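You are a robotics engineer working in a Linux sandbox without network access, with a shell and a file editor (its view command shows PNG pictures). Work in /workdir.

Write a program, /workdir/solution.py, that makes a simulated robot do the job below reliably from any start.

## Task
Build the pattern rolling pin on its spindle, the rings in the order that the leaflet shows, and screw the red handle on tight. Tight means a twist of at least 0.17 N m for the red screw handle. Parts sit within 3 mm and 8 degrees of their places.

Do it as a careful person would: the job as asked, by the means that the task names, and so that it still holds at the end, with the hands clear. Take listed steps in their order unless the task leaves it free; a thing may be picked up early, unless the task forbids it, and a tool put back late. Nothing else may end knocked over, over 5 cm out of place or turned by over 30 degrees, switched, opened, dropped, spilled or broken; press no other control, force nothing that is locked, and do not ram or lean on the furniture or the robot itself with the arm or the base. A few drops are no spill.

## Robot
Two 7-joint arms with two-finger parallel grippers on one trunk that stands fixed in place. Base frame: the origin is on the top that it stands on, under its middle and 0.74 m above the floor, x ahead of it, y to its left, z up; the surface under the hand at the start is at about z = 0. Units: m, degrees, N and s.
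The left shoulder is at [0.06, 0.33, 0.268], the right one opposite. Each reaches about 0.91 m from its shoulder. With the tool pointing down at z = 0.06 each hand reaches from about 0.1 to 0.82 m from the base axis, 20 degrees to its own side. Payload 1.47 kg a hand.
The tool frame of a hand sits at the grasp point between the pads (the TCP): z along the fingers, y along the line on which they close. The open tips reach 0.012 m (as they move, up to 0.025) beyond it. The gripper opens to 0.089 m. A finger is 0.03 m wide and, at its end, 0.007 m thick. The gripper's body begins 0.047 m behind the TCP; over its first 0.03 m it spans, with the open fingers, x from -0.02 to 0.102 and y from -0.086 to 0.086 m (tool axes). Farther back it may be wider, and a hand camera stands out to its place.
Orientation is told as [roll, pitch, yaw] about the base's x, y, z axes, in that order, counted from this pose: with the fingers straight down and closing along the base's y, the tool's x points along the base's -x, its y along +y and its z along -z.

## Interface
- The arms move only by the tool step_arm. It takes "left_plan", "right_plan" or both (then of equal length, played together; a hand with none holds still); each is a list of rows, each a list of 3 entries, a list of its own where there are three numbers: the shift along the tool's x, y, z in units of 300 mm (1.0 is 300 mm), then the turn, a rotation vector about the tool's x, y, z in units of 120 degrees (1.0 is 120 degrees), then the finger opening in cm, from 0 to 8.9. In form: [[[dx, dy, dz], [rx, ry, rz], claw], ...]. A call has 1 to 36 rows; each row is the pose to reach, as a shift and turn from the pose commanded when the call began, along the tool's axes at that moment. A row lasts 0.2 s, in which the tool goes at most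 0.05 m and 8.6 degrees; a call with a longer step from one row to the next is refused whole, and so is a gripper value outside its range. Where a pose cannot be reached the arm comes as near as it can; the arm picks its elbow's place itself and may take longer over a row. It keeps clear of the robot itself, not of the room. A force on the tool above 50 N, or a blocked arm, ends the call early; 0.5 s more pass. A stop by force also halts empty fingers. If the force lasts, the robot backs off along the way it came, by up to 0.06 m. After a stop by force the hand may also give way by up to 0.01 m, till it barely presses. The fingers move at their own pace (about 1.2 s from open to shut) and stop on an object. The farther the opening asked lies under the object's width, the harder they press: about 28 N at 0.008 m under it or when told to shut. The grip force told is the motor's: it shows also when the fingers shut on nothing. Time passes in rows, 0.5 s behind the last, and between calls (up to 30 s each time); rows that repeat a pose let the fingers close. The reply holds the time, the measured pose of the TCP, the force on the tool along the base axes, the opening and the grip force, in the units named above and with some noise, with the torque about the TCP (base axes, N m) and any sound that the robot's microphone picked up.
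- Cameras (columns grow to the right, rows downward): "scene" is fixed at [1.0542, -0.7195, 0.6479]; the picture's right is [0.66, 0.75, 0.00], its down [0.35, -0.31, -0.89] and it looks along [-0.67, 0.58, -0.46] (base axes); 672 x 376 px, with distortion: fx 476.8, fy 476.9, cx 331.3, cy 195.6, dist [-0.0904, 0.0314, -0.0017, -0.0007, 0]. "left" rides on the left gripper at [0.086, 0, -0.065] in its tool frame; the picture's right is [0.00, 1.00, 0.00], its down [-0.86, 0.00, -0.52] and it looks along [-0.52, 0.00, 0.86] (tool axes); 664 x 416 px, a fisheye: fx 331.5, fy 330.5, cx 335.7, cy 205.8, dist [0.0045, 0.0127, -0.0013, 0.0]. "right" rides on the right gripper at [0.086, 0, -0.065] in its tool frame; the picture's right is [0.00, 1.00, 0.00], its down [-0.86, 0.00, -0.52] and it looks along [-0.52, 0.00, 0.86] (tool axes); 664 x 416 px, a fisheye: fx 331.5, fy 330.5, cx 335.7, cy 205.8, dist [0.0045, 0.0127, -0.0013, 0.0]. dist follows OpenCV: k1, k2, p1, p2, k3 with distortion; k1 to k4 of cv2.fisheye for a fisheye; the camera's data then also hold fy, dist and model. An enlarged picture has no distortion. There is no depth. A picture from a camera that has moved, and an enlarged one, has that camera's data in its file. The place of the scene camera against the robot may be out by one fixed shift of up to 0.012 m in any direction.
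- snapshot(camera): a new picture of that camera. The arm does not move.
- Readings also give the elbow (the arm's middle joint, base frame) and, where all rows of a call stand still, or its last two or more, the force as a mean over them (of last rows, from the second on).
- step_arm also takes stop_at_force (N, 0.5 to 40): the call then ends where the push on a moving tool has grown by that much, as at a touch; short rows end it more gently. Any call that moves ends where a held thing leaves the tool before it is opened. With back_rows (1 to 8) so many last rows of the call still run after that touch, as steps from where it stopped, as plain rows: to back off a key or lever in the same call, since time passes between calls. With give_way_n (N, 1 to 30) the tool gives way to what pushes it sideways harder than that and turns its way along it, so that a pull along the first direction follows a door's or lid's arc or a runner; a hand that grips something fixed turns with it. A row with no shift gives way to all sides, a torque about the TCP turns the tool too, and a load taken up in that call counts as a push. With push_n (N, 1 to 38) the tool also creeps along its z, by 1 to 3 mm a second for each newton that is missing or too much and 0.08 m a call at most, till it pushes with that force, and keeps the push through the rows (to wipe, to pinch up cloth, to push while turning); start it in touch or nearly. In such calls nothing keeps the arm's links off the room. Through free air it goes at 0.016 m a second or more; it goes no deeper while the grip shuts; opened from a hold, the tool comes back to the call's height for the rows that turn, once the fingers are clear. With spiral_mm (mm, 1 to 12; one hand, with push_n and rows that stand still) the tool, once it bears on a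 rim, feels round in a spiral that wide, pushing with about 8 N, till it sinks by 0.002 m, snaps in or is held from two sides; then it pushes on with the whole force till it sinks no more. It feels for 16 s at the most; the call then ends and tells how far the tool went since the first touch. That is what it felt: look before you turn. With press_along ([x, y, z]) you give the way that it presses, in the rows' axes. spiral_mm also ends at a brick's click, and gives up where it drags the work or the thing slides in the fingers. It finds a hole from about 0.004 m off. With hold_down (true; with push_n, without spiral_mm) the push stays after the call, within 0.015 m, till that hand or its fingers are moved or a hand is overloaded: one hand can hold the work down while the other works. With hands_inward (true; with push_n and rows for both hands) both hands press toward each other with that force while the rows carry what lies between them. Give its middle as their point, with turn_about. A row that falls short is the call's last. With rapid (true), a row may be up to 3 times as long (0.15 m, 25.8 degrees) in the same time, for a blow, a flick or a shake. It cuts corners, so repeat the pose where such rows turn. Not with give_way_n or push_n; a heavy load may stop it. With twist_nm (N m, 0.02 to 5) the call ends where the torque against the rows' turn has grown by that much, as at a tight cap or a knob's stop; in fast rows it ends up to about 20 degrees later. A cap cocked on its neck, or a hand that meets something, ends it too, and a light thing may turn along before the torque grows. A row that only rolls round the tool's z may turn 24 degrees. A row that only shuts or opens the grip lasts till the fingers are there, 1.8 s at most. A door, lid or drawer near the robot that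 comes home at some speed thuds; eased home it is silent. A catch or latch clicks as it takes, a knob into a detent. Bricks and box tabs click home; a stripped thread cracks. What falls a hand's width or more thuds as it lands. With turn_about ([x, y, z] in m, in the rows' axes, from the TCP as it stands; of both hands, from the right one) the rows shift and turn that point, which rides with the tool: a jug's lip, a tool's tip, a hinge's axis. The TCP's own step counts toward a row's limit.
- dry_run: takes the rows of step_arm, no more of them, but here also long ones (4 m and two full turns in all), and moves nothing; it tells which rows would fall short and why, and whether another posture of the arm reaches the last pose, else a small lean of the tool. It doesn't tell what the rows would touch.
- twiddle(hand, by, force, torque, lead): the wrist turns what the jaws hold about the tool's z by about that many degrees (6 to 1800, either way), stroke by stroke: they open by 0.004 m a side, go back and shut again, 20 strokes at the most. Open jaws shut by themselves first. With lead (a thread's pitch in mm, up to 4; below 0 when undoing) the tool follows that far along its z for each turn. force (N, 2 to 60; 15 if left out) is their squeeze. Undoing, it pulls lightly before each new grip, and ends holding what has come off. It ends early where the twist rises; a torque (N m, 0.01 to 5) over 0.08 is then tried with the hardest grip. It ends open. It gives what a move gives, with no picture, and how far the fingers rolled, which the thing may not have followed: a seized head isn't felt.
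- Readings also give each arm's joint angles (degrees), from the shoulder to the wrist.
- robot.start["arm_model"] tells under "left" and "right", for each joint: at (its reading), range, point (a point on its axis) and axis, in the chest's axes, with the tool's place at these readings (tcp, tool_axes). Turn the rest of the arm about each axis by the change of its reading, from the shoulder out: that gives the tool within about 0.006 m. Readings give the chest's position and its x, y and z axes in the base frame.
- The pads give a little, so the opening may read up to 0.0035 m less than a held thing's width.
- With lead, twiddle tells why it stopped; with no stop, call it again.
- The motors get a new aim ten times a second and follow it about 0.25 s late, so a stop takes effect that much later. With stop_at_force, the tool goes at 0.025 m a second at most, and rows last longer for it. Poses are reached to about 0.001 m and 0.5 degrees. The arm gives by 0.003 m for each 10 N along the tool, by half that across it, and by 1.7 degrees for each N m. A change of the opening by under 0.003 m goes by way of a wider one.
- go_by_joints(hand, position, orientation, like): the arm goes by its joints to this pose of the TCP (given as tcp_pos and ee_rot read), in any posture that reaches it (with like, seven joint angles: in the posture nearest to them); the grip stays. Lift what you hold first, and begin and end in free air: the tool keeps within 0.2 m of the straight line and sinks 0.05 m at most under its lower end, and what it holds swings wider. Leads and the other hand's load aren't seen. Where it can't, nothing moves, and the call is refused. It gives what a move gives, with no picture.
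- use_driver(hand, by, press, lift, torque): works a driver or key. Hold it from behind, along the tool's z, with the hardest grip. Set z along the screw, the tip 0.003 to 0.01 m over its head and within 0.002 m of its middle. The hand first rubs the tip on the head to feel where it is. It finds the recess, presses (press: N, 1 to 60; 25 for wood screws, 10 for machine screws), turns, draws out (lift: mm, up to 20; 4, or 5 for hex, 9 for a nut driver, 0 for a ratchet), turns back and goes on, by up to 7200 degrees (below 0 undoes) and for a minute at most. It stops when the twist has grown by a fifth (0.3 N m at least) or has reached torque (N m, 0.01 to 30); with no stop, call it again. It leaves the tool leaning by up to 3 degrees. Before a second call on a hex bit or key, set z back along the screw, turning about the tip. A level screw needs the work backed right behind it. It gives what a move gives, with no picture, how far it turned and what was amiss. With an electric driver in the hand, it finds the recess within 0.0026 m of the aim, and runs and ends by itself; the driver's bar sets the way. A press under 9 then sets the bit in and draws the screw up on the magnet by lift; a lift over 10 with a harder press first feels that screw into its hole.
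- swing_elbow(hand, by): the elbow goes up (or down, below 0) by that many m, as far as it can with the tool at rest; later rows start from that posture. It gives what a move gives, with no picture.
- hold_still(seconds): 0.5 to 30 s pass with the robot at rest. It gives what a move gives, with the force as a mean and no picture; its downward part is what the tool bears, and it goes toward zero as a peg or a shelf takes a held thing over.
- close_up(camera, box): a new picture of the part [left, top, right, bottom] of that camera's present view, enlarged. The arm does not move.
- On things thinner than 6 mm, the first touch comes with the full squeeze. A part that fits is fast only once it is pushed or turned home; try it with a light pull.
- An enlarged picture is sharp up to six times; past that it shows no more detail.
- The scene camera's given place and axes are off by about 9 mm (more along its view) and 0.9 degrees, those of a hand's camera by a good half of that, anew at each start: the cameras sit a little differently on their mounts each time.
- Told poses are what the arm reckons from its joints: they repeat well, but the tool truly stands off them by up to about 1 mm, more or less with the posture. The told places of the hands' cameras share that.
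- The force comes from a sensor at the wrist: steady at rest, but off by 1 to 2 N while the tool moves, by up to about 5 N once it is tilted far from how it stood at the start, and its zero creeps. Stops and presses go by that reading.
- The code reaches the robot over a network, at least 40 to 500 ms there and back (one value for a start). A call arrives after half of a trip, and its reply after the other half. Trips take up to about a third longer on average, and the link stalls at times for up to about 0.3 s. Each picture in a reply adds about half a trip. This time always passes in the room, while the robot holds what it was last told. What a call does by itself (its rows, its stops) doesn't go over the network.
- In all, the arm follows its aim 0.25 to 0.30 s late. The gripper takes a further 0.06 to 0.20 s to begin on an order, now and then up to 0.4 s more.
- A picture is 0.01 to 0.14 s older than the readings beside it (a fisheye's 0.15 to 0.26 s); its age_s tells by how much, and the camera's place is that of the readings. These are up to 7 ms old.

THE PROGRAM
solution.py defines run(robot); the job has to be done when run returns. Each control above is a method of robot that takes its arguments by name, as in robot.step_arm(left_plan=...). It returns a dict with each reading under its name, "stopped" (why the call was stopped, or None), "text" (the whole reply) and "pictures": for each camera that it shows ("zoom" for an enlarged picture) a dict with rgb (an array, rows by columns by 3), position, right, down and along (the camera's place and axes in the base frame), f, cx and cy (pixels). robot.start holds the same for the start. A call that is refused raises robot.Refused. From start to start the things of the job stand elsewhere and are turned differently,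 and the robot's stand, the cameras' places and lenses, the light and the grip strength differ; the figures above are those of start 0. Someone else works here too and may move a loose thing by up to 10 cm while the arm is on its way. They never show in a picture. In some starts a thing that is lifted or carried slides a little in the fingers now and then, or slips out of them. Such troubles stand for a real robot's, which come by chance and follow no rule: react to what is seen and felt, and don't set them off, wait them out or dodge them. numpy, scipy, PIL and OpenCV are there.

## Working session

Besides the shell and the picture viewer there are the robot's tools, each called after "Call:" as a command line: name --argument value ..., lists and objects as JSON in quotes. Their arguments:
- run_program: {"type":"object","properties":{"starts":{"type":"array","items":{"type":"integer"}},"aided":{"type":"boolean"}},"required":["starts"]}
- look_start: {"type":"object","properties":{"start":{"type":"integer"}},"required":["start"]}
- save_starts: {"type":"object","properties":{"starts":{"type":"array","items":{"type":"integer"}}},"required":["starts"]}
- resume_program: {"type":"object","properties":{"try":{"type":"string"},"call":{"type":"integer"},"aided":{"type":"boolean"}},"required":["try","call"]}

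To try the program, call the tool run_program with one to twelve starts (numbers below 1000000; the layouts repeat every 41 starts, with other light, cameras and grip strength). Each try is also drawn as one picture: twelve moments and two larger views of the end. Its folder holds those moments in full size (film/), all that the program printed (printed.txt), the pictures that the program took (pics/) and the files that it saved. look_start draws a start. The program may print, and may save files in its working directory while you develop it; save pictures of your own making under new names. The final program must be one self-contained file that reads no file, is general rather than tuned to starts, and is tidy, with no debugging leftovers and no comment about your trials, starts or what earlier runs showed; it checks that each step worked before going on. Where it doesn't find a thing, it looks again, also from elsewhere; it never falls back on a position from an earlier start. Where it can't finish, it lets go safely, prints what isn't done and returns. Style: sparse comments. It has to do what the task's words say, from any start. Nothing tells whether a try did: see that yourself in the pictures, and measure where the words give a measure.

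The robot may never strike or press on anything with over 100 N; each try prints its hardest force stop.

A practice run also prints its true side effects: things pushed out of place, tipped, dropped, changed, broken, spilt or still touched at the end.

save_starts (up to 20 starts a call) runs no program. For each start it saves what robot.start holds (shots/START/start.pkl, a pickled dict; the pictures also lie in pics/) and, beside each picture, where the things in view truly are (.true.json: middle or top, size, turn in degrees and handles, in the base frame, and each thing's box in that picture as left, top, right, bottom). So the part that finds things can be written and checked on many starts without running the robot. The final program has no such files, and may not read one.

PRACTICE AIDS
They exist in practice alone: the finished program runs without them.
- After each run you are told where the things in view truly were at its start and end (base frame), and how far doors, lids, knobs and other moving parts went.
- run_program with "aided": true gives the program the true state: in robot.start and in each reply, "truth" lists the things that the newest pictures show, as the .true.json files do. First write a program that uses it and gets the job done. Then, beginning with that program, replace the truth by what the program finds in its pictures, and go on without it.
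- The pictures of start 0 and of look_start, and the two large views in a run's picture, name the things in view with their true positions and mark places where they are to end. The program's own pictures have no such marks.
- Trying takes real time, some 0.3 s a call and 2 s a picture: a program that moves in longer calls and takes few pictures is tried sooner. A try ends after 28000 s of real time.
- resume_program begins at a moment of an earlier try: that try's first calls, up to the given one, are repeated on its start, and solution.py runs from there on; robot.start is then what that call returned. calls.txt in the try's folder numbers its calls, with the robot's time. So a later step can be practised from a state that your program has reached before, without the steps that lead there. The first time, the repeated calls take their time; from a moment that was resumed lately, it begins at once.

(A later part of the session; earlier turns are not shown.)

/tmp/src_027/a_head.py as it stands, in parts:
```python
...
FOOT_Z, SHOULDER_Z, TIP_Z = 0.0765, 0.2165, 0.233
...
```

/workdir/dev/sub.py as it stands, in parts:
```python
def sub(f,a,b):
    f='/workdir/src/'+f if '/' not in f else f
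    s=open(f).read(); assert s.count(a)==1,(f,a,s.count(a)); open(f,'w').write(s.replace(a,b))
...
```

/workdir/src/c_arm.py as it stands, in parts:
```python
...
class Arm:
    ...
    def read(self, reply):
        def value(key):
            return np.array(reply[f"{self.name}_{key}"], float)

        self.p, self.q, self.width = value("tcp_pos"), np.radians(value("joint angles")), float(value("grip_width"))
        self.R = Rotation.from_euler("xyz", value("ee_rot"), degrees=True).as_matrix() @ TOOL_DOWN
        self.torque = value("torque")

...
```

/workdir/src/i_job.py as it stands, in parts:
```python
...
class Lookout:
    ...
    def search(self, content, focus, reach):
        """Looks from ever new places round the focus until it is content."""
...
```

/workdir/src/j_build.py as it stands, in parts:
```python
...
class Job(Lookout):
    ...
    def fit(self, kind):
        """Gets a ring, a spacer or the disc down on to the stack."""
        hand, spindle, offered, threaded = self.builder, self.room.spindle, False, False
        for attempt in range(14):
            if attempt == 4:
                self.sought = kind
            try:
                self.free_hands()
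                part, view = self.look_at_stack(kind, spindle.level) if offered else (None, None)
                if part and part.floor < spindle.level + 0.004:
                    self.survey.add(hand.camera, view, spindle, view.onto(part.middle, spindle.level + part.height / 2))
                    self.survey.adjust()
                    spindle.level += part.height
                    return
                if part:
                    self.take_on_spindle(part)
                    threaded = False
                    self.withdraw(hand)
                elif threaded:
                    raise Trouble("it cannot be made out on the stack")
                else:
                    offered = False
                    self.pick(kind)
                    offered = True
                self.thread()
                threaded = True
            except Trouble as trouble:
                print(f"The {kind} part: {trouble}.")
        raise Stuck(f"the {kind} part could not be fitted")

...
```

View /workdir/pics/m.png

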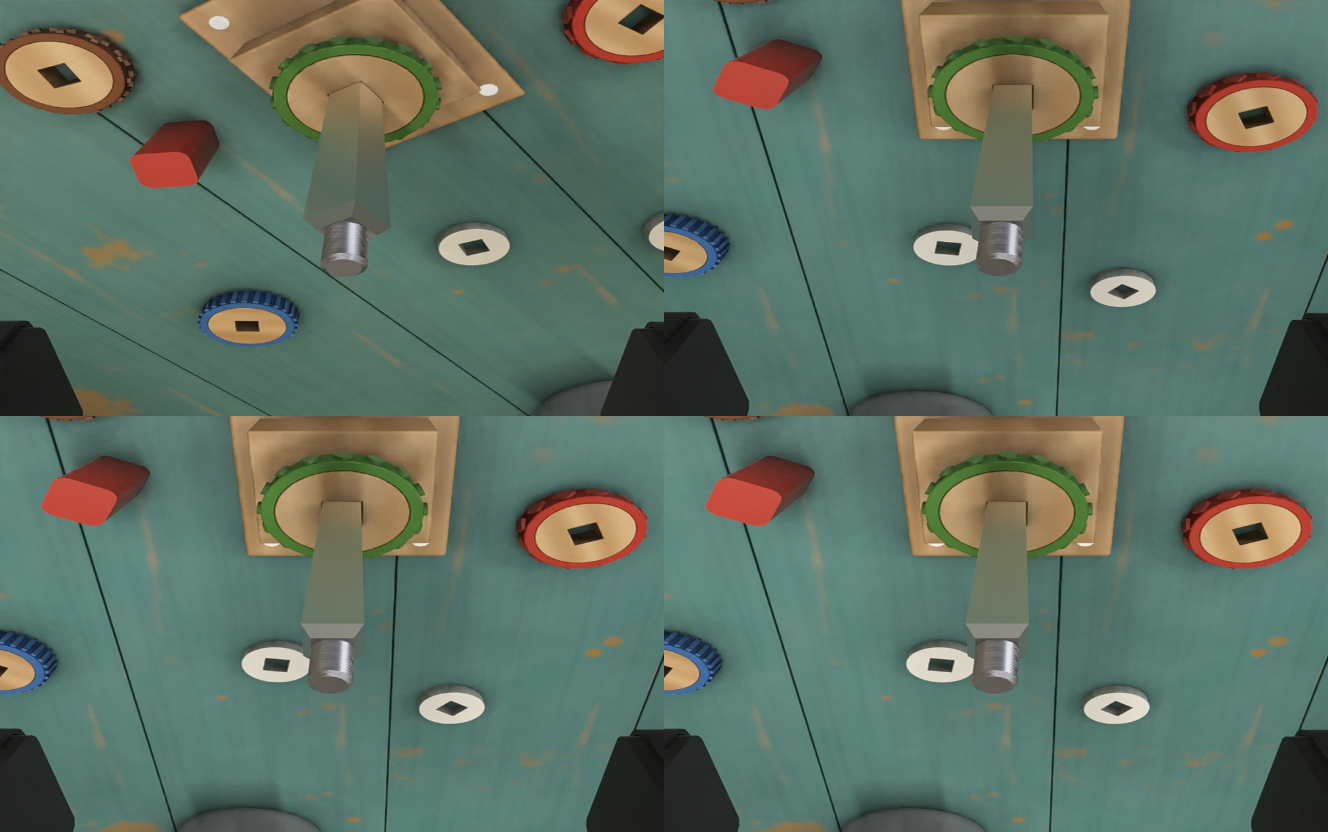

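```bash
cd /workdir && grep -l "caught" runs/*/printed.txt; cat > dev/margins.py <<'E'
import glob,re,numpy as np,collections
lv=collections.defaultdict(list)
for f in sorted(glob.glob('runs/0[2-9]*/dev.txt')):
    level=None
    for l in open(f):
        m=re.search(r'lowered to \S+ level (\S+)',l)
        if m: level=float(m[1])
        m=re.search(r"stack (\w+) \('([\d.]+)'",l)
        if m and level:
            lv[(level,m[1])].append(((float(m[2])-(0.2165 if m[1]=='handle' else level))*1000,f.split('/')[1]))
            level=None
for k in sorted(lv):
    v=np.array([a for a,_ in lv[k]])
    print(k,len(v),'mean %.1f sd %.1f min %.1f max %.1f'%(v.mean(),v.std(),v.min(),v.max()),[(round(a,1),r) for a,r in lv[k] if abs(a)>3])
E
python3 dev/margins.py; grep -c "stack .* None" runs/03*/dev.txt | grep -v ":0"; cat src/i_job.py
```

```text
runs/020_start24/printed.txt
runs/029_start28/printed.txt
runs/033_start4546/printed.txt
(0.0765, 'green') 70 mean 0.0 sd 1.2 min -4.5 max 4.5 [(-4.5, '033_start4287'), (4.5, '033_start4546')]
(0.0945, 'spacer') 69 mean 0.2 sd 0.9 min -2.2 max 4.0 [(4.0, '020_start24')]
(0.1045, 'yellow') 66 mean -0.5 sd 0.6 min -2.0 max 1.2 []
(0.1145, 'red') 2 mean -5.5 sd 0.0 min -5.5 max -5.5 [(-5.5, '029_start25'), (-5.5, '029_start35')]
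(0.1225, 'spacer') 66 mean 0.0 sd 1.0 min -1.8 max 5.5 [(5.5, '020_start24')]
(0.1245, 'blue') 1 mean -5.5 sd 0.0 min -5.5 max -5.5 [(-5.5, '029_start28')]
(0.1325, 'red') 62 mean 0.1 sd 0.7 min -1.5 max 1.5 []
(0.1325, 'spacer') 2 mean -4.9 sd 0.6 min -5.5 max -4.2 [(-4.2, '029_start25'), (-5.5, '029_start35')]
(0.1425, 'blue') 2 mean -5.5 sd 0.0 min -5.5 max -5.5 [(-5.5, '029_start25'), (-5.5, '029_start35')]
(0.1425, 'brown') 1 mean -5.5 sd 0.0 min -5.5 max -5.5 [(-5.5, '029_start28')]
(0.1425, 'spacer') 1 mean 17.4 sd 0.0 min 17.4 max 17.4 [(17.4, '029_start28')]
(0.1505, 'spacer') 62 mean -0.2 sd 0.6 min -1.5 max 1.2 []
(0.1605, 'blue') 61 mean 0.1 sd 0.6 min -1.2 max 1.5 []
(0.1605, 'brown') 1 mean -0.2 sd 0.0 min -0.2 max -0.2 []
(0.1605, 'disc') 1 mean -4.0 sd 0.0 min -4.0 max -4.0 [(-4.0, '029_start28')]
(0.1605, 'spacer') 2 mean -3.0 sd 2.5 min -5.5 max -0.5 [(-5.5, '029_start35')]
(0.1705, 'brown') 2 mean -5.5 sd 0.0 min -5.5 max -5.5 [(-5.5, '029_start25'), (-5.5, '029_start35')]
(0.1705, 'handle') 1 mean 0.4 sd 0.0 min 0.4 max 0.4 []
(0.1785, 'disc') 1 mean -1.2 sd 0.0 min -1.2 max -1.2 []
(0.1785, 'spacer') 57 mean -0.7 sd 0.6 min -1.8 max 0.8 []
(0.1885, 'brown') 56 mean -0.3 sd 0.5 min -1.5 max 1.2 []
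(0.1885, 'disc') 2 mean -4.7 sd 0.6 min -5.3 max -4.0 [(-4.0, '029_start25'), (-5.3, '029_start35')]
(0.1985, 'handle') 2 mean 0.1 sd 0.0 min 0.1 max 0.1 []
(0.2065, 'disc') 56 mean -1.2 sd 0.6 min -2.5 max 0.0 []
(0.2165, 'handle') 56 mean -0.3 sd 0.4 min -1.2 max 0.8 []
runs/031_start1306/dev.txt:1
runs/032_start2522/dev.txt:1
runs/033_start4588/dev.txt:1


# ---------------------------------------------------------------- looking about

class Lookout:
    def __init__(self, robot):
        self.robot, self.room, self.survey = robot, Room(), Survey()
        self.hands = left, right = [Hand(robot, name, self.room, self.survey) for name in ("left", "right")]
        left.other, right.other = right, left
        self.room.shoulders = [hand.kin.shoulder for hand in self.hands]
        self.builder, self.needed = right, KIT.copy()
        self.sought = None  # a kind of part that may have rolled on to its edge
        self.doubted, self.vain_searches = [], 0
        self.table = np.zeros(GROUND.shape[:2], bool)
        self.focus = np.array([0.35, 0.0])

    def get_bearings(self):
        """Finds the leaflet and the wall before an arm goes anywhere."""
        room, hand = self.room, self.builder
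        scene, *views = (View(self.robot.start["pictures"][name]) for name in ("scene", "left", "right"))
        for roll in steps(-135, 135, 90):
            leaflet, score = find_leaflet([scene, *views])
            if score > 1.0:
                break
            hand.travel(np.r_[hand.q[:6], roll])
            views.append(hand.snapshot())
        self.table = find_table(views)
        if score <= 1.0 or not self.table.any():
            raise Stuck("the leaflet is not to be seen")
        room.leaflet, room.wall = leaflet, find_wall(self.table, leaflet)
        self.builder = min(self.hands, key=lambda h: h.kin.shoulder @ room.wall[0] + 0.2 * (h is not hand))
        guess = next((pose for pose in map(find_spindle, [*views, scene]) if pose is not None), None)
        self.focus = self.focus if guess is None else guess[:2]

    def send(self, hand, posture):
        """Sends a hand to a posture, once the other arm has made way for that and for the stretch below it."""
        busy = hand.kin.balls(posture, hand.body(WIDE))[0][::3]
        busy = np.r_[busy, busy - 0.08 * UP]
        places = [part.xy for part in self.room.parts] + list(self.focus + circle(0.2, 8)[0][:, :2])
        if hand.other.parked:
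            busy = np.r_[busy, hand.kin.balls(hand.q, hand.body())[0][::3]]
        try:
            hand.other.park(busy, places)
        except Trouble:
            hand.park(hand.other.kin.balls(hand.other.q, hand.other.body())[0][::3], [hand.other.p])
            hand.other.park(busy, places)
        hand.travel(posture)

    def go_to_best(self, hand, options, **limits):
        """Goes to the first pose of the best option; gives its label."""
        found = hand.choose(options, skip=(hand.other,), **limits)
        if not found:
            raise Trouble(f"the {hand.name} arm reaches none of the poses")
        self.send(hand, found[1])
        return found[2]

    def screened(self, view, point):
        """Whether an arm or a fixed thing stands between a camera and a point."""
        for hand in self.hands:
            middles, radii, link = hand.kin.balls(hand.q, hand.body())
            if (from_rod(middles, view.eye, point, radii)[(link > 0) & (link < 6)] < 0).any():
                return True
        return self.room.hides(view.eye, point)

    def in_doubt(self, part):
        """Whether no hand could get at a part there, or a closer look did not bear it out."""
        return any(part.kind == other.kind and norm(part.xy - other.xy) < 0.03 for other in self.doubted)

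    def stock(self):
        return [part for part in self.room.parts if not self.in_doubt(part)]

    def identify(self, hand, view, point, solid):
        """The part that a picture shows about a point; one that is known already is given as it is."""
        room, distance, measure = self.room, norm(point - view.eye), measure_solid if solid else measure_holed
        leeway = 0.003 + 0.012 * distance if self.survey.settled(hand.camera) else 0.028
        fellows = [p for p in room.parts if solid == (p.kind if p.kind == "handle" or p.on_edge else None)]
        known = min(fellows, key=lambda p: norm(p.xy - view.onto(point, p.middle[2])[:2]), default=None)
        missing = self.needed - Counter(p.kind for p in self.stock())
        if distance < 0.25:
            part = measure(view, point, room, solid)
        elif known and norm(known.xy - view.onto(point, known.middle[2])[:2]) < 0.028:
            part = measure(view, point, room, known.kind)
        elif (distance < 1.7 * view.eye[2] and (missing[solid] if solid else missing)
              and (solid in (None, "handle") or measure(view, point, room, solid))):
            view = hand.close_up(point + circle(0.06, 8)[0])
            part = measure(view, point, room, solid)
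        else:
            part = None
        if part is None or not self.needed[part.kind] or self.in_doubt(part) or self.screened(view, part.middle):
            return None
        top = part.middle + (not solid) * part.height / 2 * UP
        if known and (known.kind, known.pitch) == (part.kind, part.pitch) and norm(known.xy - part.xy) < leeway:
            known.yaw += wrap(part.yaw - known.yaw, np.pi if part.lying else np.pi / 2)
            part = known
        else:
            room.parts = [p for p in room.parts if norm(p.xy - part.xy) > 0.028 and (p.kind != part.kind or KIT[p.kind] > 1)]
            room.parts.append(part)
        self.survey.add(hand.camera, view, part, top, 3 if solid else 1)
        return part

    def observe(self, hand):
        """Brings the room up to date with what a hand's camera shows; gives the view and the parts in it."""
        room, view = self.room, hand.snapshot()
        if room.spindle is None:
            pose = find_spindle(view)
            room.spindle = None if pose is None else Spindle(pose, pose[2])
        for part in list(room.parts):
            face = part.middle + circle(0.004 if part.kind == "handle" or part.on_edge else 0.013, 12)[0]
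            if self.survey.settled(hand.camera) and is_table(view.sample(face)).all() and not room.hides(view.eye, face).any():
                room.parts.remove(part)
        seen = []
        for solid in dict.fromkeys([None, self.sought, "handle"]):
            if solid in (None, "handle") or self.needed[solid] > sum(p.kind == solid and not p.on_edge for p in self.stock()):
                others = [] if solid in (None, "handle") else [p for p in room.parts if p.kind != solid]
                for point in spot_parts(view, room, solid):
                    sight = view.onto(point, np.array([0.014, 0.03, 0.045]))
                    taken = any(part.distance(sight).min() < 0.005 for part in seen + others)
                    if not taken and not self.screened(view, sight[1 if solid else 0]):
                        seen += filter(None, [self.identify(hand, view, point, solid)])
        self.survey.adjust()
        self.table |= find_table([view])
        return view, seen

    def search(self, content, focus, reach):
        """Looks from ever new places round the focus until it is content."""
        interest = np.exp(-(norm(GROUND - at(focus, 0)) / reach) ** 2) + 0.01
        interest *= (self.room.from_fixtures(GROUND + 0.005 * UP) > 0) & (GROUND @ self.room.wall[0] < self.room.wall[1])
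        tcps = grid(np.arange(0.1, 0.75, 0.08), spread(0.5, 0.1), [0.36, 0.46]).reshape(-1, 3)
        fresh = np.ones(len(tcps))
        for hand in [self.builder] * 6 + [self.builder.other] * 3:
            if content():
                return True
            likely = interest * (0.1 + ndimage.binary_dilation(self.table, iterations=5))
            cells, worth = GROUND[::3, ::3], ndimage.uniform_filter(likely, 3)[::3, ::3]
            cells, worth = cells[worth > 0.02 * worth.max()], worth[worth > 0.02 * worth.max()]
            steep = norm(cells - tcps[:, None]) < 1.45 * tcps[:, 2:]
            leans = [tool_axes(yaw, 0.25) for yaw in steps(0, 330, 30)]
            gains = np.array([(hand.covers(R, tcps, cells) & steep) @ worth for R in leans]) * fresh
            try:
                self.go_to_best(hand, [(-8 * gains[i, j] / gains.max(), [(tcps[j], leans[i])], None)
                                       for i, j in zip(*np.nonzero(gains))], enough=20)
            except Trouble as trouble:
                print(f"Looking round: {trouble}.")
                continue
            view, _ = self.observe(hand)
            fresh[norm(tcps - hand.p) < 0.15] *= 0.5
            shown = hand.covers(hand.R, hand.p[None], GROUND.reshape(-1, 3)).reshape(interest.shape)
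            shown &= norm(GROUND - hand.p) < 1.45 * hand.p[2]
            interest[shown] *= np.where(is_table(view.sample(GROUND[shown])), 0.03, 0.4)
        return content()

    def find(self, kind):
        """The parts of that kind; once a search is in vain, it also seeks those on edge and gives doubted ones a new chance."""
        def found():
            return [part for part in self.stock() if part.kind == kind]

        while not self.search(found, self.focus, 0.15 + 0.05 * self.vain_searches):
            self.sought, self.doubted = kind, []
            self.vain_searches += 1
            if self.vain_searches == 4:
                raise Stuck(f"no {kind} part is to be seen where a hand can get at it")
        return found()

    def survey_spindle(self):
        """Looks at the spindle from several sides, which also shows how the camera sits."""
        room = self.room
        if not self.search(lambda: room.spindle, self.focus, 0.35):
            raise Stuck("the spindle is not to be seen")
        spindle, yaws = room.spindle, []
        self.focus = spindle.xy
        over = [(0, [(at(spindle.xy, z), tool_axes(yaw)) for z in (0.33, 0.26, 0.19)], None) for yaw in steps(0, 270, 90)]
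        if not self.builder.choose(over, skip=(spindle, self.builder.other)):
            self.builder = self.builder.other
        hand = self.builder
        for side in np.radians([0, 120, -120, 60, -60, 180]):
            options = [(abs(yaw - side), [(at(at(spindle.xy, 0) - 0.05 * heading(yaw), 0.31), tool_axes(yaw))], None)
                       for yaw in side + steps(-30, 30, 15)]
            try:
                self.go_to_best(hand, options)
            except Trouble as trouble:
                print(f"Looking at the spindle: {trouble}.")
                continue
            self.observe(hand)
            view = hand.close_up(at(spindle.xy, 0.02) + circle(0.1, 8)[0])
            pose = measure_spindle(view, np.r_[spindle.xy, spindle.yaw])
            if pose is not None:
                yaws.append(pose[2])
                self.survey.add(hand.camera, view, spindle, at(pose, PLATE[2] / 2))
                self.survey.adjust()
                spindle.yaw = np.mean(yaws)
            if len(yaws) == 3:
                break
        if len(yaws) < 2:
            raise Stuck("the spindle cannot be measured")
        room.wall = find_wall(self.table, room.leaflet)

    def read_order(self):
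        leaflet, hand = self.room.leaflet, self.builder
        sheet = placed(on_sheet(grid([-0.25, 0.25], [-0.03, 0.32]).reshape(-1, 2)), leaflet)
        panels = placed(on_sheet(step_places()), leaflet)
        facing = turn("z", leaflet[2]) @ [0, -np.sin(SHEET_LEAN), np.cos(SHEET_LEAN)]
        tcps = grid(np.arange(0.1, 0.85, 0.06), spread(0.48, 0.06), [0.32, 0.42]).reshape(-1, 3)
        squint = np.arccos(unit(tcps[:, None] - panels) @ facing).max(1)
        tried = []
        for _ in range(5):
            options = []
            for R in (tool_axes(leaflet[2] + yaw, tilt) for yaw in steps(30, 150, 20) for tilt in steps(-45, 0, 15)):
                for i in np.nonzero(hand.covers(R, tcps, panels).all(1) & (squint < 1.2))[0]:
                    penalty = 3 * squint[i] + 3 * norm(tcps[i] - panels).max() + 3 * sum(norm(tcps[i] - p) < 0.15 for p in tried)
                    options.append((penalty, [(tcps[i], R)], tcps[i]))
            try:
                tried.append(self.go_to_best(hand, options, enough=20))
                order = read_leaflet(hand.close_up(sheet), leaflet)
            except Trouble as trouble:
                print(f"Reading the leaflet: {trouble}.")
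                order = None
            order = order or read_leaflet(View(enlarge(self.robot, "scene", View(self.robot.start["pictures"]["scene"]), sheet)), leaflet)
            if order:
                return order
        raise Stuck("the leaflet cannot be read")
```

```bash
cd /workdir && cat dev/sub.py && python3 - <<'E'
exec(open('dev/sub.py').read())
sub('src/j_build.py','''        hand, spindle, offered, threaded = self.builder, self.room.spindle, False, False
        for attempt in range(14):''','''        hand, spindle, offered, threaded = self.builder, self.room.spindle, False, False
        leeway = 0.004 + 0.03 * (SHOULDER_Z - spindle.level)  # seen from above, heights are less sure far down
        for attempt in range(14):''')
sub('src/j_build.py','part.floor < spindle.level + 0.004:','part.floor < spindle.level + leeway:')
E
./mk.sh; cat src/b_body.py src/c_arm.py
```

```text
def sub(f,a,b):
    f='/workdir/src/'+f if '/' not in f else f
    s=open(f).read(); assert s.count(a)==1,(f,a,s.count(a)); open(f,'w').write(s.replace(a,b))
def subfn(f,name,new,indent='    '):
    """replace a whole def (with decorators left alone)"""
    import re
    f='/workdir/src/'+f
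    s=open(f).read()
    m=re.search(r'^'+indent+r'def '+name+r'\(.*?(?=^\n+'+(indent+r'(?:def |@)|^\n+\S' if indent else r'\S')+r'|\Z)',s,re.S|re.M)
    assert m,(f,name)
    open(f,'w').write(s[:m.start()]+new.lstrip('\n')+s[m.end():])
1851 solution.py

# ---------------------------------------------------------------- the robot's body and the room

def beads(radius, *corners):
    points = [corners[0]]
    for a, b in zip(corners, corners[1:]):
        points += list(np.linspace(a, b, int(np.ceil(norm(np.subtract(b, a)) / 0.04)) + 1)[1:])
    return np.array([(*p, radius) for p in points])


LINK_BALLS = [
    np.r_[beads(0.062, (0, 0, -0.235)), beads(0.050, (0, 0, -0.19), (0, 0, 0), (0, 0.03, 0))],
    beads(0.048, (0, 0.075, 0), (0, 0.075, 0.11), (0, 0, 0.13), (0, 0, 0.19)),
    beads(0.048, (0, 0, 0.22), (0.0525, 0, 0.293), (0.0525, -0.03, 0.293)),
    beads(0.046, (0, -0.075, 0), (-0.0775, -0.075, 0.07), (-0.0775, 0, 0.08), (-0.0775, 0, 0.2)),
    beads(0.038, (0, 0, -0.14), (0, -0.055, -0.06), (0, -0.055, 0)),
    beads(0.042, (0, 0, 0), (-0.076, 0, 0), (-0.076, 0, 0.097)),
]


def finger_reach(width):
    """How far the fingertips stand beyond the TCP; the linkage pushes them out as it shuts."""
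    return np.sqrt(0.0547 ** 2 - (width / 2 - 0.0095) ** 2) - 0.030


def hand_balls(width):
    tip, y = finger_reach(width), width / 2
    balls = [(0.092, 0, -0.077, 0.022), (0.06, 0, -0.105, 0.012), (0, 0, -0.074, 0.028)]
    for s in (-1, 1):
        balls += [(x, s * (y + 0.004), tip - 0.004, 0.004) for x in (-0.012, 0, 0.012)]
        balls += [(x, s * (y + 0.007), tip - z, 0.009) for x in (-0.007, 0.007) for z in (0.016, 0.03)]
        balls += [(0, s * (y + 0.016), tip - 0.048, 0.018), (0, s * (y + 0.028), tip - 0.068, 0.016),
                  (0, s * 0.025, -0.074, 0.029), (0, s * 0.018, -0.11, 0.037), (0, s * 0.048, -0.155, 0.013),
                  (-0.051, s * 0.012, -0.083, 0.019), (-0.051, s * 0.012, -0.108, 0.019)]
    return np.array(balls)


class Kinematics:
    def __init__(self, model, chest):
        self.limits = np.radians(model["range"])
        points, axes = np.array(model["point"] + [model["tcp"]]), unit(np.array(model["axis"]))
        for i in range(6, -1, -1):
            back = Rotation.from_rotvec(-axes[i] * np.radians(model["at"][i])).as_matrix()
            points[i + 1:] = (points[i + 1:] - points[i]) @ back.T + points[i]
            axes[i + 1:] = axes[i + 1:] @ back.T
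        self.sign = np.sign(axes.sum(1))
        self.shoulder = points[0] + chest
        self.upper, self.fore, self.wrist, self.tool = np.diff(points[[0, 3, 4, 6, 7]], axis=0) * [1, 0, 1]

    def frames(self, q):
        q, R, axes = q * self.sign, np.eye(3), []
        for i, axis in enumerate("zyzyzyz"):
            R = R @ turn(axis, q[..., i])
            axes.append(R)
        elbow = self.shoulder + axes[2] @ self.upper
        wrist = elbow + axes[3] @ self.fore
        tcp = wrist + axes[5] @ self.wrist + axes[6] @ self.tool
        axes[6] = axes[6] * [-1, -1, 1]
        return [self.shoulder] * 3 + [elbow, wrist, wrist, tcp], axes

    def pose(self, q):
        origins, axes = self.frames(q)
        return origins[6], axes[6]

    def balls(self, q, hand):
        """Middles, radii and link numbers of the balls that cover the arm."""
        groups = [g * [1, self.sign[0], 1, 1] for g in LINK_BALLS] + [hand]
        middles = [o[..., None, :] + g[:, :3] @ np.swapaxes(R, -1, -2) for g, o, R in zip(groups, *self.frames(q))]
        links = np.repeat(np.arange(7), [len(g) for g in groups])
        return np.concatenate(middles, -2), np.concatenate(groups)[:, 3], links

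    def solve(self, p, R, q7=steps(-165, 165, 3)):
        """All postures that reach a pose, for the given angles of the last joint."""
        R7, q7 = R * [-1, -1, 1], np.asarray(q7) * self.sign[6]
        R6 = R7 @ turn("z", -q7)
        span = p - R7 @ self.tool - R6 @ self.wrist - self.shoulder
        a, b = norm(self.upper), norm(self.fore)
        found = []
        with np.errstate(invalid="ignore"):
            q4 = np.arccos((norm(span) ** 2 - a * a - b * b) / (2 * a * b))
            q4 += np.arctan2(*self.upper[::2]) - np.arctan2(*self.fore[::2])
            span4, span6 = self.upper @ turn("y", q4) + self.fore, np.einsum("nji,nj->ni", R6, span)
            roll = np.arcsin(-span6[:, 1] / span4[:, 0])
            for q5 in (roll, np.pi - roll):
                q6 = np.arctan2(span4[:, 0] * np.cos(q5), span4[:, 2]) - np.arctan2(span6[:, 0], span6[:, 2])
                R3 = R6 @ turn("y", -q6) @ turn("z", -q5) @ turn("y", -q4)
                for s in (1, -1):
                    q1, q3 = np.arctan2(s * R3[:, 1, 2], s * R3[:, 0, 2]), np.arctan2(s * R3[:, 2, 1], -s * R3[:, 2, 0])
                    found.append(np.c_[q1, s * np.arccos(np.clip(R3[:, 2, 2], -1, 1)), q3, q4, q5, q6, q7])
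        q = wrap(np.concatenate(found) * self.sign)
        return q[self.slack(q) > np.radians(6)]

    def slack(self, q):
        return np.minimum(q - self.limits[:, 0], self.limits[:, 1] - q).min(-1)

    def follow(self, q, p, R):
        """The posture for a nearby pose that changes q least, or None."""
        found = self.solve(p, R, q[6] + np.r_[steps(-60, 60, 1), steps(-1, 1, 0.05)])
        if not len(found):
            return None
        best = found[norm(found - q).argmin()]
        return best if np.abs(best - q).max() < 1.0 else None


class Part:
    """A loose part; its z axis points away from the face that goes down on the spindle."""

    def __init__(self, kind, xy, yaw=0.0, pitch=0.0, floor=0.0):
        self.kind, self.xy, self.yaw, self.pitch, self.floor = kind, np.array(xy[:2], float), yaw, pitch, floor
        self.radius, self.height = SIZES[kind]

    @property
    def lying(self):
        return abs(np.sin(self.pitch)) > 0.5

    @property
    def on_edge(self):
        return self.lying and self.kind != "handle"

    @property
    def middle(self):
        return at(self.xy, self.floor + (self.radius if self.lying else self.height / 2))

    @property
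    def axes(self):
        return turn("z", self.yaw) @ turn("y", self.pitch)

    def held_by_ends(self, yaw):
        return self.lying and abs(np.sin(yaw - self.yaw)) > 0.7

    def span(self, yaw):
        """Its width between the pads of a hand that has that yaw."""
        return self.height if self.held_by_ends(yaw) else 2 * self.radius

    def distance(self, P):
        if self.kind == "handle" or self.on_edge:
            return from_box(P, self.middle, self.axes, (self.radius, self.radius, self.height / 2))
        return from_post(P, self.xy, self.radius, self.floor + self.height)


class Spindle:
    def __init__(self, xy, yaw):
        self.xy, self.yaw, self.level = np.array(xy[:2], float), yaw, FOOT_Z

    def distance(self, P):
        foot, axes = at(self.xy, 0), turn("z", self.yaw)
        handle = self.level > TIP_Z
        return np.min([from_post(P, self.xy, 0.017 if handle else 0.009, max(TIP_Z, self.level)),
                       from_post(P, self.xy, 0.028, min(self.level, SHOULDER_Z)),
                       from_box(P, foot, axes, BLOCK), from_box(P, foot, axes, PLATE)], axis=0)


class Room:
    def __init__(self):
        self.spindle = self.leaflet = self.wall = None
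        self.parts, self.shoulders = [], []

    def from_leaflet(self, P):
        x, y, z = np.moveaxis((P - at(self.leaflet, 0)) @ turn("z", self.leaflet[2]), -1, 0)
        face, top = z * np.cos(SHEET_LEAN) - y * np.sin(SHEET_LEAN), SHEET_LENGTH * np.sin(SHEET_LEAN)
        return outside(np.abs(x) - SHEET_WIDTH / 2, np.max([face, z - top, y - SHEET_DEPTH], axis=0))

    @staticmethod
    def from_mast(P):
        return np.min([from_post(P, (0, 0), 0.057, 0.07), from_box(P, (-0.015, 0, 0.085), np.eye(3), (0.088, 0.027, 0.012)),
                       from_rod(P, (0, 0, 0.1), (-0.1, 0, 0.9), 0.033),
                       from_box(P, (-0.08, 0, 1.0), np.eye(3), (0.14, 0.12, 0.16))], axis=0)

    def gap(self, P, radii=0.0, skip=()):
        """Free room round balls at P, beyond a margin that suits each obstacle."""
        gaps = [self.from_mast(P)]
        if self.spindle and self.spindle not in skip:
            gaps.append(self.spindle.distance(P) - 0.003)
        if self.leaflet is not None:
            gaps += [self.from_leaflet(P) - 0.012, self.wall[1] - P @ self.wall[0] - 0.012]
        gap = np.min(gaps, axis=0)
        low = P[..., 2] < 0.15
        for part in self.parts:
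            if part not in skip:
                gap[low] = np.minimum(gap[low], part.distance(P[low]) - 0.002)
        return gap - radii

    def from_fixtures(self, P):
        gaps = [self.from_mast(P)]
        for x, y, _ in self.shoulders:  # an arm's flange, its column and its plugs
            gaps += [from_post(P, (x, y), 0.063, 0.015), from_post(P, (x, y), 0.05, 0.3), from_post(P, (x - 0.06, y), 0.036, 0.06)]
        if self.spindle:
            gaps.append(self.spindle.distance(P) - 0.004)
        if self.leaflet is not None:
            gaps.append(self.from_leaflet(P))
        return np.min(gaps, axis=0)

    def hides(self, eye, P, depth=0.005):
        """Whether the lines of sight to points near the table go that deep into a fixed thing."""
        ray = P[..., None, :] + (eye - P)[..., None, :] * np.geomspace(0.01, 0.9, 40)[:, None]
        return (self.from_fixtures(ray) < -depth).any(-1)

    def floor(self, xy):
        return PLATE[2] if self.spindle and self.spindle.distance(at(xy, 0)) < 0 else 0.0


# ---------------------------------------------------------------- moving an arm

class Arm:
    def __init__(self, robot, name, room):
        self.robot, self.name, self.room = robot, name, room
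        self.kin = Kinematics(robot.start["arm_model"][name], robot.start["chest position"])
        self.other = self.hold = None
        self.opening, self.parked, self.shunned = WIDE, False, []
        self.read(robot.start)
        self.aim_p, self.aim_R = self.p, self.R

    def read(self, reply):
        def value(key):
            return np.array(reply[f"{self.name}_{key}"], float)

        self.p, self.q, self.width = value("tcp_pos"), np.radians(value("joint angles")), float(value("grip_width"))
        self.R = Rotation.from_euler("xyz", value("ee_rot"), degrees=True).as_matrix() @ TOOL_DOWN
        self.torque = value("torque")

    @property
    def yaw(self):
        return np.arctan2(-self.R[0, 1], self.R[1, 1])

    def call(self, control, **arguments):
        try:
            reply = getattr(self.robot, control)(**arguments)
        except self.robot.Refused as refusal:
            raise Refusal(f"the {self.name} arm refuses: {refusal}") from None
        self.read(reply)
        self.aim_p, self.aim_R, self.parked = self.p, self.R, False
        if self.hold and "left the tool" in (reply["stopped"] or ""):
            self.hold = None
            raise Trouble("it slipped out of the fingers")
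        return reply

    def body(self, width=None):
        balls = hand_balls(self.width if width is None else width)
        return np.r_[balls, self.hold.balls()] if self.hold else balls

    def clearance(self, Q, width=None, skip=()):
        """The least free room of each posture; below zero it is too tight."""
        P, radii, link = self.kin.balls(np.atleast_2d(Q), self.body(width))
        moving = link > 0
        gap = self.room.gap(P[:, moving], (radii + 0.008 * (link < 6))[moving], skip).min(1)
        floor = np.where(radii > 0.0125, 0.005, -0.03) if self.room.spindle else TIP_Z * (link > 2)
        gap = np.minimum(gap, (P[..., 2] - radii - floor)[:, moving].min(1))

        def between(A, ra, B, rb):
            return (distances(A, B) - ra[:, None] - rb).min((1, 2))

        for near, far, margin in ((link == 0, link > 3, 0.022), (link == 0, link == 5, 0.036), (link == 1, link > 3, 0.012),
                                  ((link == 2) | (link == 3), link == 6, 0.0)):
            gap = np.minimum(gap, between(P[:, far], radii[far], P[:, near], radii[near]) - margin)
        theirs, their_radii, their_link = self.other.kin.balls(self.other.q, self.other.body())
        there = their_link == 0 if self.other in skip else their_link >= 0
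        return np.minimum(gap, 2 * (between(P[:, moving], radii[moving], theirs[there], their_radii[there]) - 0.033))

    def failed_near(self, Q):
        return sum((norm(Q - q) < 0.3 for q in self.shunned), np.zeros(Q.shape[:-1]))

    def awkwardness(self, Q):
        """Prefers a high elbow, joints away from their ends, a wrist bent the usual way and little travel."""
        elbow = self.kin.frames(Q)[0][3]
        return (8 * (0.57 - elbow[..., 2]) + 3 * np.maximum(0.4 - self.kin.slack(Q), 0) + 2 * (Q[..., 1] < -0.75)
                + 3 * np.clip(0.35 - Q[..., 5], 0, 0.6) + 0.15 * norm(Q - self.q)
                + 0.15 * np.abs(Q[..., 2]) + 0.25 * np.abs(Q[..., 4]) + 3 * self.failed_near(Q))

    def posture(self, poses, width=None, skip=(), touch=()):
        """The best (cost, posture) at the first pose from which the others are reached in straight lines, or None."""
        Q = self.kin.solve(*poses[0])
        if not len(Q):
            return None
        cost = self.awkwardness(Q)
        order = cost.argsort()[:60]
        gap = self.clearance(Q[order], width, skip)
        Q, cost, gap = Q[order][gap > 0], cost[order][gap > 0], gap[gap > 0]
        found = []
        for i in (cost + 30 * np.maximum(0.03 - gap, 0)).argsort()[:6]:
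            track = [Q[i]]
            for pose in poses[1:]:
                track.append(None if track[-1] is None else self.kin.follow(track[-1], *pose))
            if track[-1] is not None:
                least = min(gap[i], self.clearance(np.array(track), width, (*skip, *touch)).min())
                if least > 0:
                    found.append((self.awkwardness(np.array(track)).max() + 30 * max(0.03 - least, 0), Q[i]))
        return min(found, key=first, default=None)

    def choose(self, options, enough=8, **limits):
        """The best (cost, posture, label) among options (penalty, poses, label), or None."""
        found = []
        for penalty, poses, label in sorted(options, key=first):
            posture = self.posture(poses, **limits)
            if posture:
                found.append((penalty + posture[0], posture[1], label))
            if len(found) >= enough:
                break
        return min(found, key=first, default=None)

    def route(self, goal):
        """Postures that lead to the goal along straight lines in joint space, the upper arm leaning back little."""
        def lifted(q):
            p, R = self.kin.pose(q)
            found = [q]
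            while found[-1] is not None and p[2] < 0.36:
                p = p + 0.05 * UP
                found.append(self.kin.follow(found[-1], p, R))
            return [q for q in found if q is not None]

        def free(a, b):
            if min(a[1], b[1]) < min(-back, ends[:, 1].min()):
                return False
            key = a.tobytes(), b.tobytes(), margin
            if key not in known:
                Q = np.linspace(a, b, int(norm(b - a) / 0.03) + 2)
                from_ends = norm(Q[:, None] - ends)
                wanted = np.minimum((room_at_ends + 0.04 * from_ends).min(1), margin)
                tcp = self.kin.pose(Q)[0]
                lowest = np.min([p[2] + 0.5 * norm((tcp - p)[:, :2]) for p in self.kin.pose(ends)[0]], 0)
                known[key] = ((tcp[:, 2] > np.minimum(lowest, 0.16) - 0.02).all()
                              and not self.failed_near(Q[from_ends.min(1) > 0.35]).any()
                              and all((self.clearance(Q[::n]) > wanted[::n]).all() for n in (6, 1)))
            return known[key]

        def guesses(count):
            ups, downs = lifted(self.q), lifted(goal)
            ways = [[self.q, a, b, goal] for a in ups for b in downs]
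            for _ in range(count):
                a, b = ups[rng.integers(len(ups))], downs[rng.integers(len(downs))]
                ways.append([self.q, a, scattered(a, b, 0.35), b, goal])
                ways.append([self.q, a, *(np.r_[q[0], rng.normal([0, q[2], 0.4, q[4], 0.3], 0.2), q[6]] for q in (a, b)), b, goal])
            return sorted(ways, key=lambda way: norm(np.diff(way, axis=0)).sum() + 0.1 * len({id(q) for q in way}))

        def scattered(a, b, scatter):
            q = a + (b - a) * rng.uniform(0, 1, 7) + rng.normal(0, scatter, 7) * [1, 1, 1, 1, 0.5, 0.7, 1]
            return np.clip(q, *(self.kin.limits + [0.15, -0.15]).T)

        def grown(count):
            """Two trees of short steps grow from the ends until they see each other."""
            trees = [[[self.q]], [[goal]]]
            for i in range(count):
                tree, aim = trees[i % 2], scattered(*ends, 0.2 + i / count)
                branch = min(tree, key=lambda b: norm(b[-1] - aim))
                q = branch[-1] + unit(aim - branch[-1]) * min(norm(aim - branch[-1]), rng.uniform(0.1, 0.7))
                if free(branch[-1], q):
                    tree.append(branch + [q])
                    out, home = [tree[-1], min(trees[1 - i % 2], key=lambda b: norm(b[-1] - q))][::1 - 2 * (i % 2)]
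                    yield out + home[::-1]

        ends, known, rng = np.array([self.q, goal]), {}, np.random.default_rng(len(self.shunned))
        room_at_ends = np.minimum(self.clearance(ends), 0.01) - 0.003
        for margin, back, make, count in ((0.02, 0.75, guesses, 0), (0.02, 0.75, guesses, 60), (0.008, 0.75, guesses, 60),
                                          (0.008, 0.75, grown, 400), (0.008, np.pi, grown, 1200)):
            for way in make(count):
                if all(a is b or free(a, b) for a, b in zip(way, way[1:])):
                    corners = [self.q]
                    while corners[-1] is not goal:
                        corners.append(next(q for q in way[::-1] if free(corners[-1], q)))
                    return corners[1:]
        self.shunned.append(goal)
        raise Trouble(f"there is no free way for the {self.name} arm")

    def legs(self, a, b):
        """Postures on the line from a to b; they lie closer where the tool leans far."""
        stride = 0.7 if self.kin.pose(np.linspace(a, b, 7))[1][:, 2, 2].max() < -0.65 else 0.35
        return np.linspace(a, b, int(np.abs((b - a) * [1, 1, 1, 1, 1, 0.7, 0.25]).max() / stride) + 2)[1:]

    def travel(self, goal):
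        """Goes to a posture in short legs; where a leg is refused or ends in another posture, it seeks a new way."""
        for _ in range(4):
            corners = [self.q, *self.route(goal)]
            legs = [q for a, b in zip(corners, corners[1:]) for q in self.legs(a, b)]
            with suppress(Refusal):
                for q in legs:
                    self.go(q)
                    if q is legs[-1]:
                        return self.move(*self.kin.pose(goal))
                    if norm(np.subtract(*self.kin.balls(np.array([q, self.q]), self.body())[0])).max() > 0.07:
                        break
            self.shunned.append(q)
        raise Trouble(f"the {self.name} arm cannot get there")

    def go(self, q, halvings=2):
        p, R = self.kin.pose(q)
        angles = Rotation.from_matrix(R @ TOOL_DOWN).as_euler("xyz", degrees=True)
        try:
            reply = self.call("go_by_joints", hand=self.name, position=p.tolist(), orientation=angles.tolist(),
                              like=np.degrees(q).tolist())
        except Refusal:
            if not halvings:
                raise
            self.go((self.q + q) / 2, halvings - 1)
            return self.go(q, halvings - 1)
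        if reply["stopped"]:
            self.shunned.append(q)
            raise Trouble(reply["stopped"])
        self.aim_p, self.aim_R = p, R

    def move(self, p=None, R=None, opening=None, pace=0.03, rest=0, **stops):
        """A straight move of the tool; tells whether it got there without one of the stops asked for."""
        p0, R0 = self.aim_p, self.aim_R
        p, R = p0 if p is None else p, R0 if R is None else R
        self.opening = self.opening if opening is None else float(np.clip(opening, 0, WIDE))
        shift, spin = (p - p0) @ R0, Rotation.from_matrix(R0.T @ R).as_rotvec(degrees=True)
        count = int(min(max(norm(shift) / pace, norm(spin) / (pace * 260)) + 1, 36 - rest))
        shares = np.minimum(np.arange(1, count + rest + 1) / count, 1)
        rows = [[(shift * s / 0.3).tolist(), (spin * s / 120).tolist(), round(self.opening * 100, 3)] for s in shares]
        stopped = self.call("step_arm", **{f"{self.name}_plan": rows}, **stops)["stopped"]
        if stopped and "row's line" in stopped and norm(spin) < 0.1:
            self.aim_p, self.aim_R = p0 + unit(p - p0) * (unit(p - p0) @ (self.p - p0)), R0
        elif not stopped and norm(self.p - p) < 0.004:
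            self.aim_p, self.aim_R = p, R
        elif not (stopped and stops):
            self.shunned.append(self.q)
            raise Trouble(stopped or f"the {self.name} arm falls short")
        return not stopped
```

```bash
cd /workdir && cat src/f_scene.py src/h_hand.py
```

```text
# ---------------------------------------------------------------- the leaflet, the wall and the spindle

def on_sheet(uv):
    """Leaflet points from their places to the right of its middle and up from its lower edge."""
    u, v = np.moveaxis(np.asarray(uv, float), -1, 0)
    return np.stack([u, v * np.cos(SHEET_LEAN), v * np.sin(SHEET_LEAN)], -1)


def find_leaflet(views, near=None):
    """Seeks a sheet of printed paper that stands on the table; gives its pose and a score."""
    layers = []
    for view in views:
        rgb = blur(view.rgb, 0.8)
        grey = rgb.mean(-1)
        bare = cv2.morphologyEx(rgb, cv2.MORPH_CLOSE, disc(4))
        paper = (np.ptp(bare / [1.05, 1, 0.93], axis=-1) < 0.16 * bare[..., 1]) & (bare[..., 1] > 140)
        ink = paper & (grey < 0.88 * bare.mean(-1))
        printed = paper * np.minimum(blur(ink, 12) / 0.04, 1)
        layers.append(blur(printed - is_table(rgb), 1.5))

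    half = SHEET_WIDTH / 2

    def scorer(edge):
        across, up = np.linspace(edge - half, half - edge, 7), np.linspace(edge, SHEET_LENGTH - edge, 4)
        inner = on_sheet(grid(across, up).reshape(-1, 2))
        outer = np.r_[np.c_[across, np.full(7, -edge), np.zeros(7)], on_sheet(grid([-half - edge, half + edge], up).reshape(-1, 2))]
        points, weights = np.r_[inner, outer], np.r_[np.full(len(inner), 1 / len(inner)), np.full(len(outer), -1 / len(outer))]
        return lambda poses: sum(view.sample(placed(points, poses), layer) @ weights for view, layer in zip(views, layers))

    if near is None:
        near = best_pose(scorer(0.03), (0.5, 0, 0), (0.5, 0.8, np.pi), (0.04, 0.04, 0.2), 1)[0]
    near = best_pose(scorer(0.015), near, (0.06, 0.06, 0.25), (0.012, 0.012, 0.05), 2)[0]
    return best_pose(scorer(0.005), near, (0.016, 0.016, 0.06), (0.004, 0.004, 0.015), 3)


PRINTED = {"green": (-0.17, -0.45, -1.12), "yellow": (0.3, -0.75, -0.88), "red": (0.68, -0.13, -1.48), "blue": (-0.14, 0.2, -1.33),
           "brown": (0.26, -0.17, -1.45), "disc": (0.22, -0.32, -0.68), "spacer": (0.02, -0.05, -0.32)}


def step_places():
    """Where the panels after the first draw the side of the part that they add."""
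    panels = np.arange(1, sum(KIT.values()))
    return np.c_[0.0818 * (panels % 5 - 2), 0.229 - 0.088 * (panels // 5)]


def read_leaflet(view, leaflet):
    """The parts in the order of the leaflet's steps, or None if the picture leaves a doubt."""
    def colours(places, poses, image=None):
        values = view.sample(placed(on_sheet(places).reshape(-1, 3), poses), image)
        return values.reshape(*np.shape(poses)[:-1], *places.shape[:-1], -1)

    band = step_places()[:, None] + grid(spread(0.012, 0.002), spread(0.002, 0.002)).reshape(-1, 2)
    pose = find_leaflet([view], leaflet)[0]
    dark = blur(view.rgb[..., 2], 1.5)
    pose = best_pose(lambda poses: -colours(band, poses, dark).mean((1, 2, 3)), pose, (0.018, 0.018, 0.06), (0.003, 0.003, 0.015), 2)[0]
    paper = np.median(colours(step_places()[:, None] + grid([-0.029, 0.029], spread(0.008, 0.004)).reshape(-1, 2), pose), 1)
    if paper.min() < 100:
        return None
    shades = shade(np.median(colours(band, pose), 1) / paper * 255, 255)
    kinds = list(PRINTED)
    misfit = norm((shades[:, None] - np.array(list(PRINTED.values()))) * [1, 1, 0.6])
    order = [kinds[i] for i in misfit.argmin(1)] + ["handle"]
    return order if Counter(order) == KIT and misfit.min(1).max() < 0.4 else None


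GROUND = grid(np.arange(-0.2, 1.1, 0.01), np.arange(-0.9, 0.9, 0.01), [0.0])[:, :, 0]


def find_table(views):
    """The cells of the ground grid where the pictures show bare table."""
    seen = np.any([is_table(view.sample(GROUND)) & (norm(GROUND - view.eye) < 3 * view.eye[2]) for view in views], axis=0)
    labels, _ = ndimage.label(ndimage.binary_opening(seen, np.ones((3, 3))))
    return (labels > 0) & (np.bincount(labels.ravel())[labels] > 100)


def find_wall(table, leaflet):
    """The wall rises from the table's edge behind the leaflet; all four edges tell how the table is turned."""
    normals = heading(leaflet[2] + steps(65, 115, 0.5) + steps(0, 270, 90)[:, None])
    rim = GROUND[table & ~ndimage.binary_erosion(table, iterations=4)]
    reach = normals @ rim.T
    edge = np.partition(reach, -5)[..., -5]
    best = np.exp(-np.abs(edge[..., None] - reach) / 0.015).sum((0, 2)).argmax()
    return normals[0, best], edge[0, best] + 0.003


def find_spindle(view):
    """Seeks a wooden plate with bare table all round it; gives its pose, or None."""
    r, g, b = np.moveaxis(blur(view.rgb, 1), -1, 0)
    wood = (r > 1.02 * g) & (g > 1.18 * b) & (r > 90)
    layer = blur(1.0 * wood - is_table(view.rgb), 1)
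    inner = np.r_[oblong(0.052, 0.037, 1, 4)[0], circle(0.02, 6)[0]] + PLATE[2] * UP
    outer = oblong(0.07, 0.055, 1, 4)[0]

    def score(poses):
        return view.sample(placed(inner, poses), layer).mean(-1) - view.sample(placed(outer, poses), layer).mean(-1)

    cells = GROUND[ndimage.uniform_filter(view.sample(GROUND, wood.astype(np.float32)), 7) > 0.7]
    cells = cells[norm(cells - view.eye) < 1.8 * view.eye[2]]
    if not len(cells):
        return None
    poses = (cells[:, None] + steps(0, 165, 15)[:, None] * UP).reshape(-1, 3)
    pose, fit = best_pose(score, poses[score(poses).argmax()], (0.01, 0.01, 0.2), (0.003, 0.003, 0.05), 2)
    return measure_spindle(view, pose) if fit > 1.3 else None


def measure_spindle(view, pose):
    def scorer(edges):
        return lambda poses: (edges.prism(oblong(*PLATE[:2], 0.9, 16), PLATE[2], *upright(poses, PLATE[2] / 2), True)
                              + 0.3 * edges.prism(oblong(*BLOCK[:2]), 0, *upright(poses, BLOCK[2])))

    rough, fine = (Edges(view, at(pose, 0), gap) for gap in (0.003, 0.0007))
    pose = best_pose(scorer(rough), pose, (0.014, 0.014, 0.12), (0.002, 0.002, 0.04), 2)[0]
    pose, score = best_pose(scorer(fine), pose, (0.002, 0.002, 0.03), (0.0007, 0.0007, 0.01), 3)
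    return pose if score > 0.35 else None


# ---------------------------------------------------------------- a hand with its camera

class Hold:
    """How a part sits in a hand: its middle and axes in the tool's frame."""

    def __init__(self, kind, part_pose, tool_pose):
        (middle, axes), (p, R) = part_pose, tool_pose
        self.kind, self.middle, self.axes = kind, (middle - p) @ R, R.T @ axes

    def part_pose(self, p, R):
        return p + R @ self.middle, R @ self.axes

    def tool_pose(self, middle, axes):
        R = axes @ self.axes.T
        return middle - R @ self.middle, R

    def balls(self):
        radius, height = SIZES[self.kind]
        points = spread(0.02, 0.01)[:, None] * UP if self.kind == "handle" else circle(radius - 0.01, 8)[0]
        return np.c_[self.middle + points @ self.axes.T, np.full(len(points), 0.012)]


def grip_pose(part, yaw, tilt, shift):
    """The tool's pose with the pads round a part and their lowest corner just clear of the table."""
    R, tip = tool_axes(yaw, tilt), finger_reach(part.span(yaw))
    xy = at(part.xy, 0) + shift * heading(yaw)
    if part.on_edge:
        past_middle = -0.2 * part.radius if part.held_by_ends(yaw) else 0.006
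        return at(xy, part.middle[2]) - R @ [0, 0, tip - past_middle], R
    if part.kind == "handle" and not part.lying:
        return at(xy, part.floor + 0.038) - R @ [0, 0, tip - 0.016], R
    low_side = -1 if tilt >= 0 else 1
    inset = min(PAD_HALF_WIDTH, 0.22 * min(part.height, 2 * part.radius) / max(np.tan(abs(tilt)), 1e-6))
    return at(xy - low_side * inset * heading(yaw), part.floor + 0.0015) - R @ [low_side * PAD_HALF_WIDTH, 0, tip], R


def descent(p, R):
    return [(p + height * UP, R) for height in (HOVER, HOVER / 2, 0)]


class Hand(Arm):
    def __init__(self, robot, name, room, survey):
        super().__init__(robot, name, room)
        self.survey, self.camera, self.lens = survey, ("left", "right").index(name), robot.start["pictures"][name]
        self.failed_grips, view = [], View(self.lens)
        self.mount_p, self.mount_R = (view.eye - self.p) @ self.R, self.R.T @ view.axes

    def view(self, picture):
        return View(picture, self.survey.fixes[self.camera])

    def view_from(self, p, R):
        right, down, along = (R @ self.mount_R).T
        return self.view({**self.lens, "position": p + R @ self.mount_p, "right": right, "down": down, "along": along})

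    def snapshot(self):
        return self.view(self.robot.snapshot(camera=self.name)["pictures"][self.name])

    def close_up(self, points):
        return self.view(enlarge(self.robot, self.name, self.view_from(self.p, self.R), points))

    def covers(self, R, tcps, points):
        """For each place of the tool, which points its camera shows clear of the fingers."""
        view = self.view_from(np.zeros(3), R)
        share = view.project(points - tcps[:, None]) / view.size
        return ((share > 0.04) & (share < [0.96, 0.6])).all(-1)

    def room_for(self, part, grip, width):
        p, R = grip_pose(part, *grip)
        balls = hand_balls(width)
        P = p + balls[:, :3] @ R.T + np.linspace(0, HOVER, 5)[:, None, None] * UP
        return self.room.gap(P, balls[:, 3], (part,)).min()

    def blind_to(self, part, p, R):
        return self.room.hides(p + R @ self.mount_p, part.middle + circle(0.012, 6)[0] + 0.005 * UP, 0).any()

    def plan_grip(self, part, grips, play=0.009):
        """The best (cost, posture above the part, (grip, opening)) among grips (yaw, tilt, shift), or None."""
        width, options = part.span(grips[0][0]) + 2 * play, []
        failed = Counter(round(tilt, 1) for xy, tilt in self.failed_grips if norm(xy - part.xy) < 0.012)
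        for grip in grips:
            gap = self.room_for(part, grip, width)
            if gap > 0 and failed[round(grip[1], 1)] < 2:
                poses = descent(*grip_pose(part, *grip))
                penalty = abs(grip[1]) + 60 * abs(grip[2]) + 60 * max(0.012 - gap, 0) + 3 * self.blind_to(part, *poses[0])
                options.append((penalty, poses, (grip, width)))
        hold, self.hold = self.hold, None
        plan = self.choose(options, 36, width=width, skip=(part, self.other))
        self.hold = hold
        return plan

    def park(self, busy, places):
        """Tucks the arm away from the points where the other one is busy, and from the places where it works."""
        work = np.array([at(xy, z) for xy in places for z in (0.1, 0.3, 0.5)])
        work = np.r_[work, (work + self.other.kin.shoulder) / 2 + 0.2 * UP]

        def away(Q, points, first_link):
            P, _, link = self.kin.balls(np.atleast_2d(Q), self.body())
            return distances(P[:, link >= first_link][:, ::2], points).min((1, 2))

        if self.parked and away(self.q, busy, 1) > 0.15:
            return
        Q = grid(steps(-160, 160, 20), steps(-25, 15, 20), steps(-90, 90, 45), steps(70, 130, 30), [0], steps(60, 120, 30), self.q[6:])
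        Q = np.r_[Q.reshape(-1, 7), [self.q] * self.parked or np.zeros((0, 7))]
        tcp = self.kin.pose(Q)[0] - self.kin.shoulder
        Q = Q[(tcp[:, 2] > 0.12) & (norm(tcp[:, :2]) < 0.36)]
        crowding = 0.18 - np.minimum(away(Q, busy, 1), 0.18)
        sweep = self.kin.pose(np.linspace(np.c_[-Q[:, 2], Q[:, 1:]], Q, 12))[0]
        gap = np.concatenate([self.clearance(some) for some in np.array_split(Q, 8)])
        cost = 0.2 * norm(Q - self.q) - 12 * np.minimum(away(Q, work, 3), 0.3) + 3 * self.failed_near(Q)
        cost += 20 * crowding + 100 * np.maximum(crowding - 0.03, 0) + 100 * np.maximum(0.025 - gap, 0)
        best = Q[(cost + 20 * (gap < 0.004) + 10 * (self.room.gap(sweep[3:], 0.07) < 0).any(0)).argmin()]
        if norm(best - self.q) > 0.2:
            self.travel(best)
        self.parked = True
```

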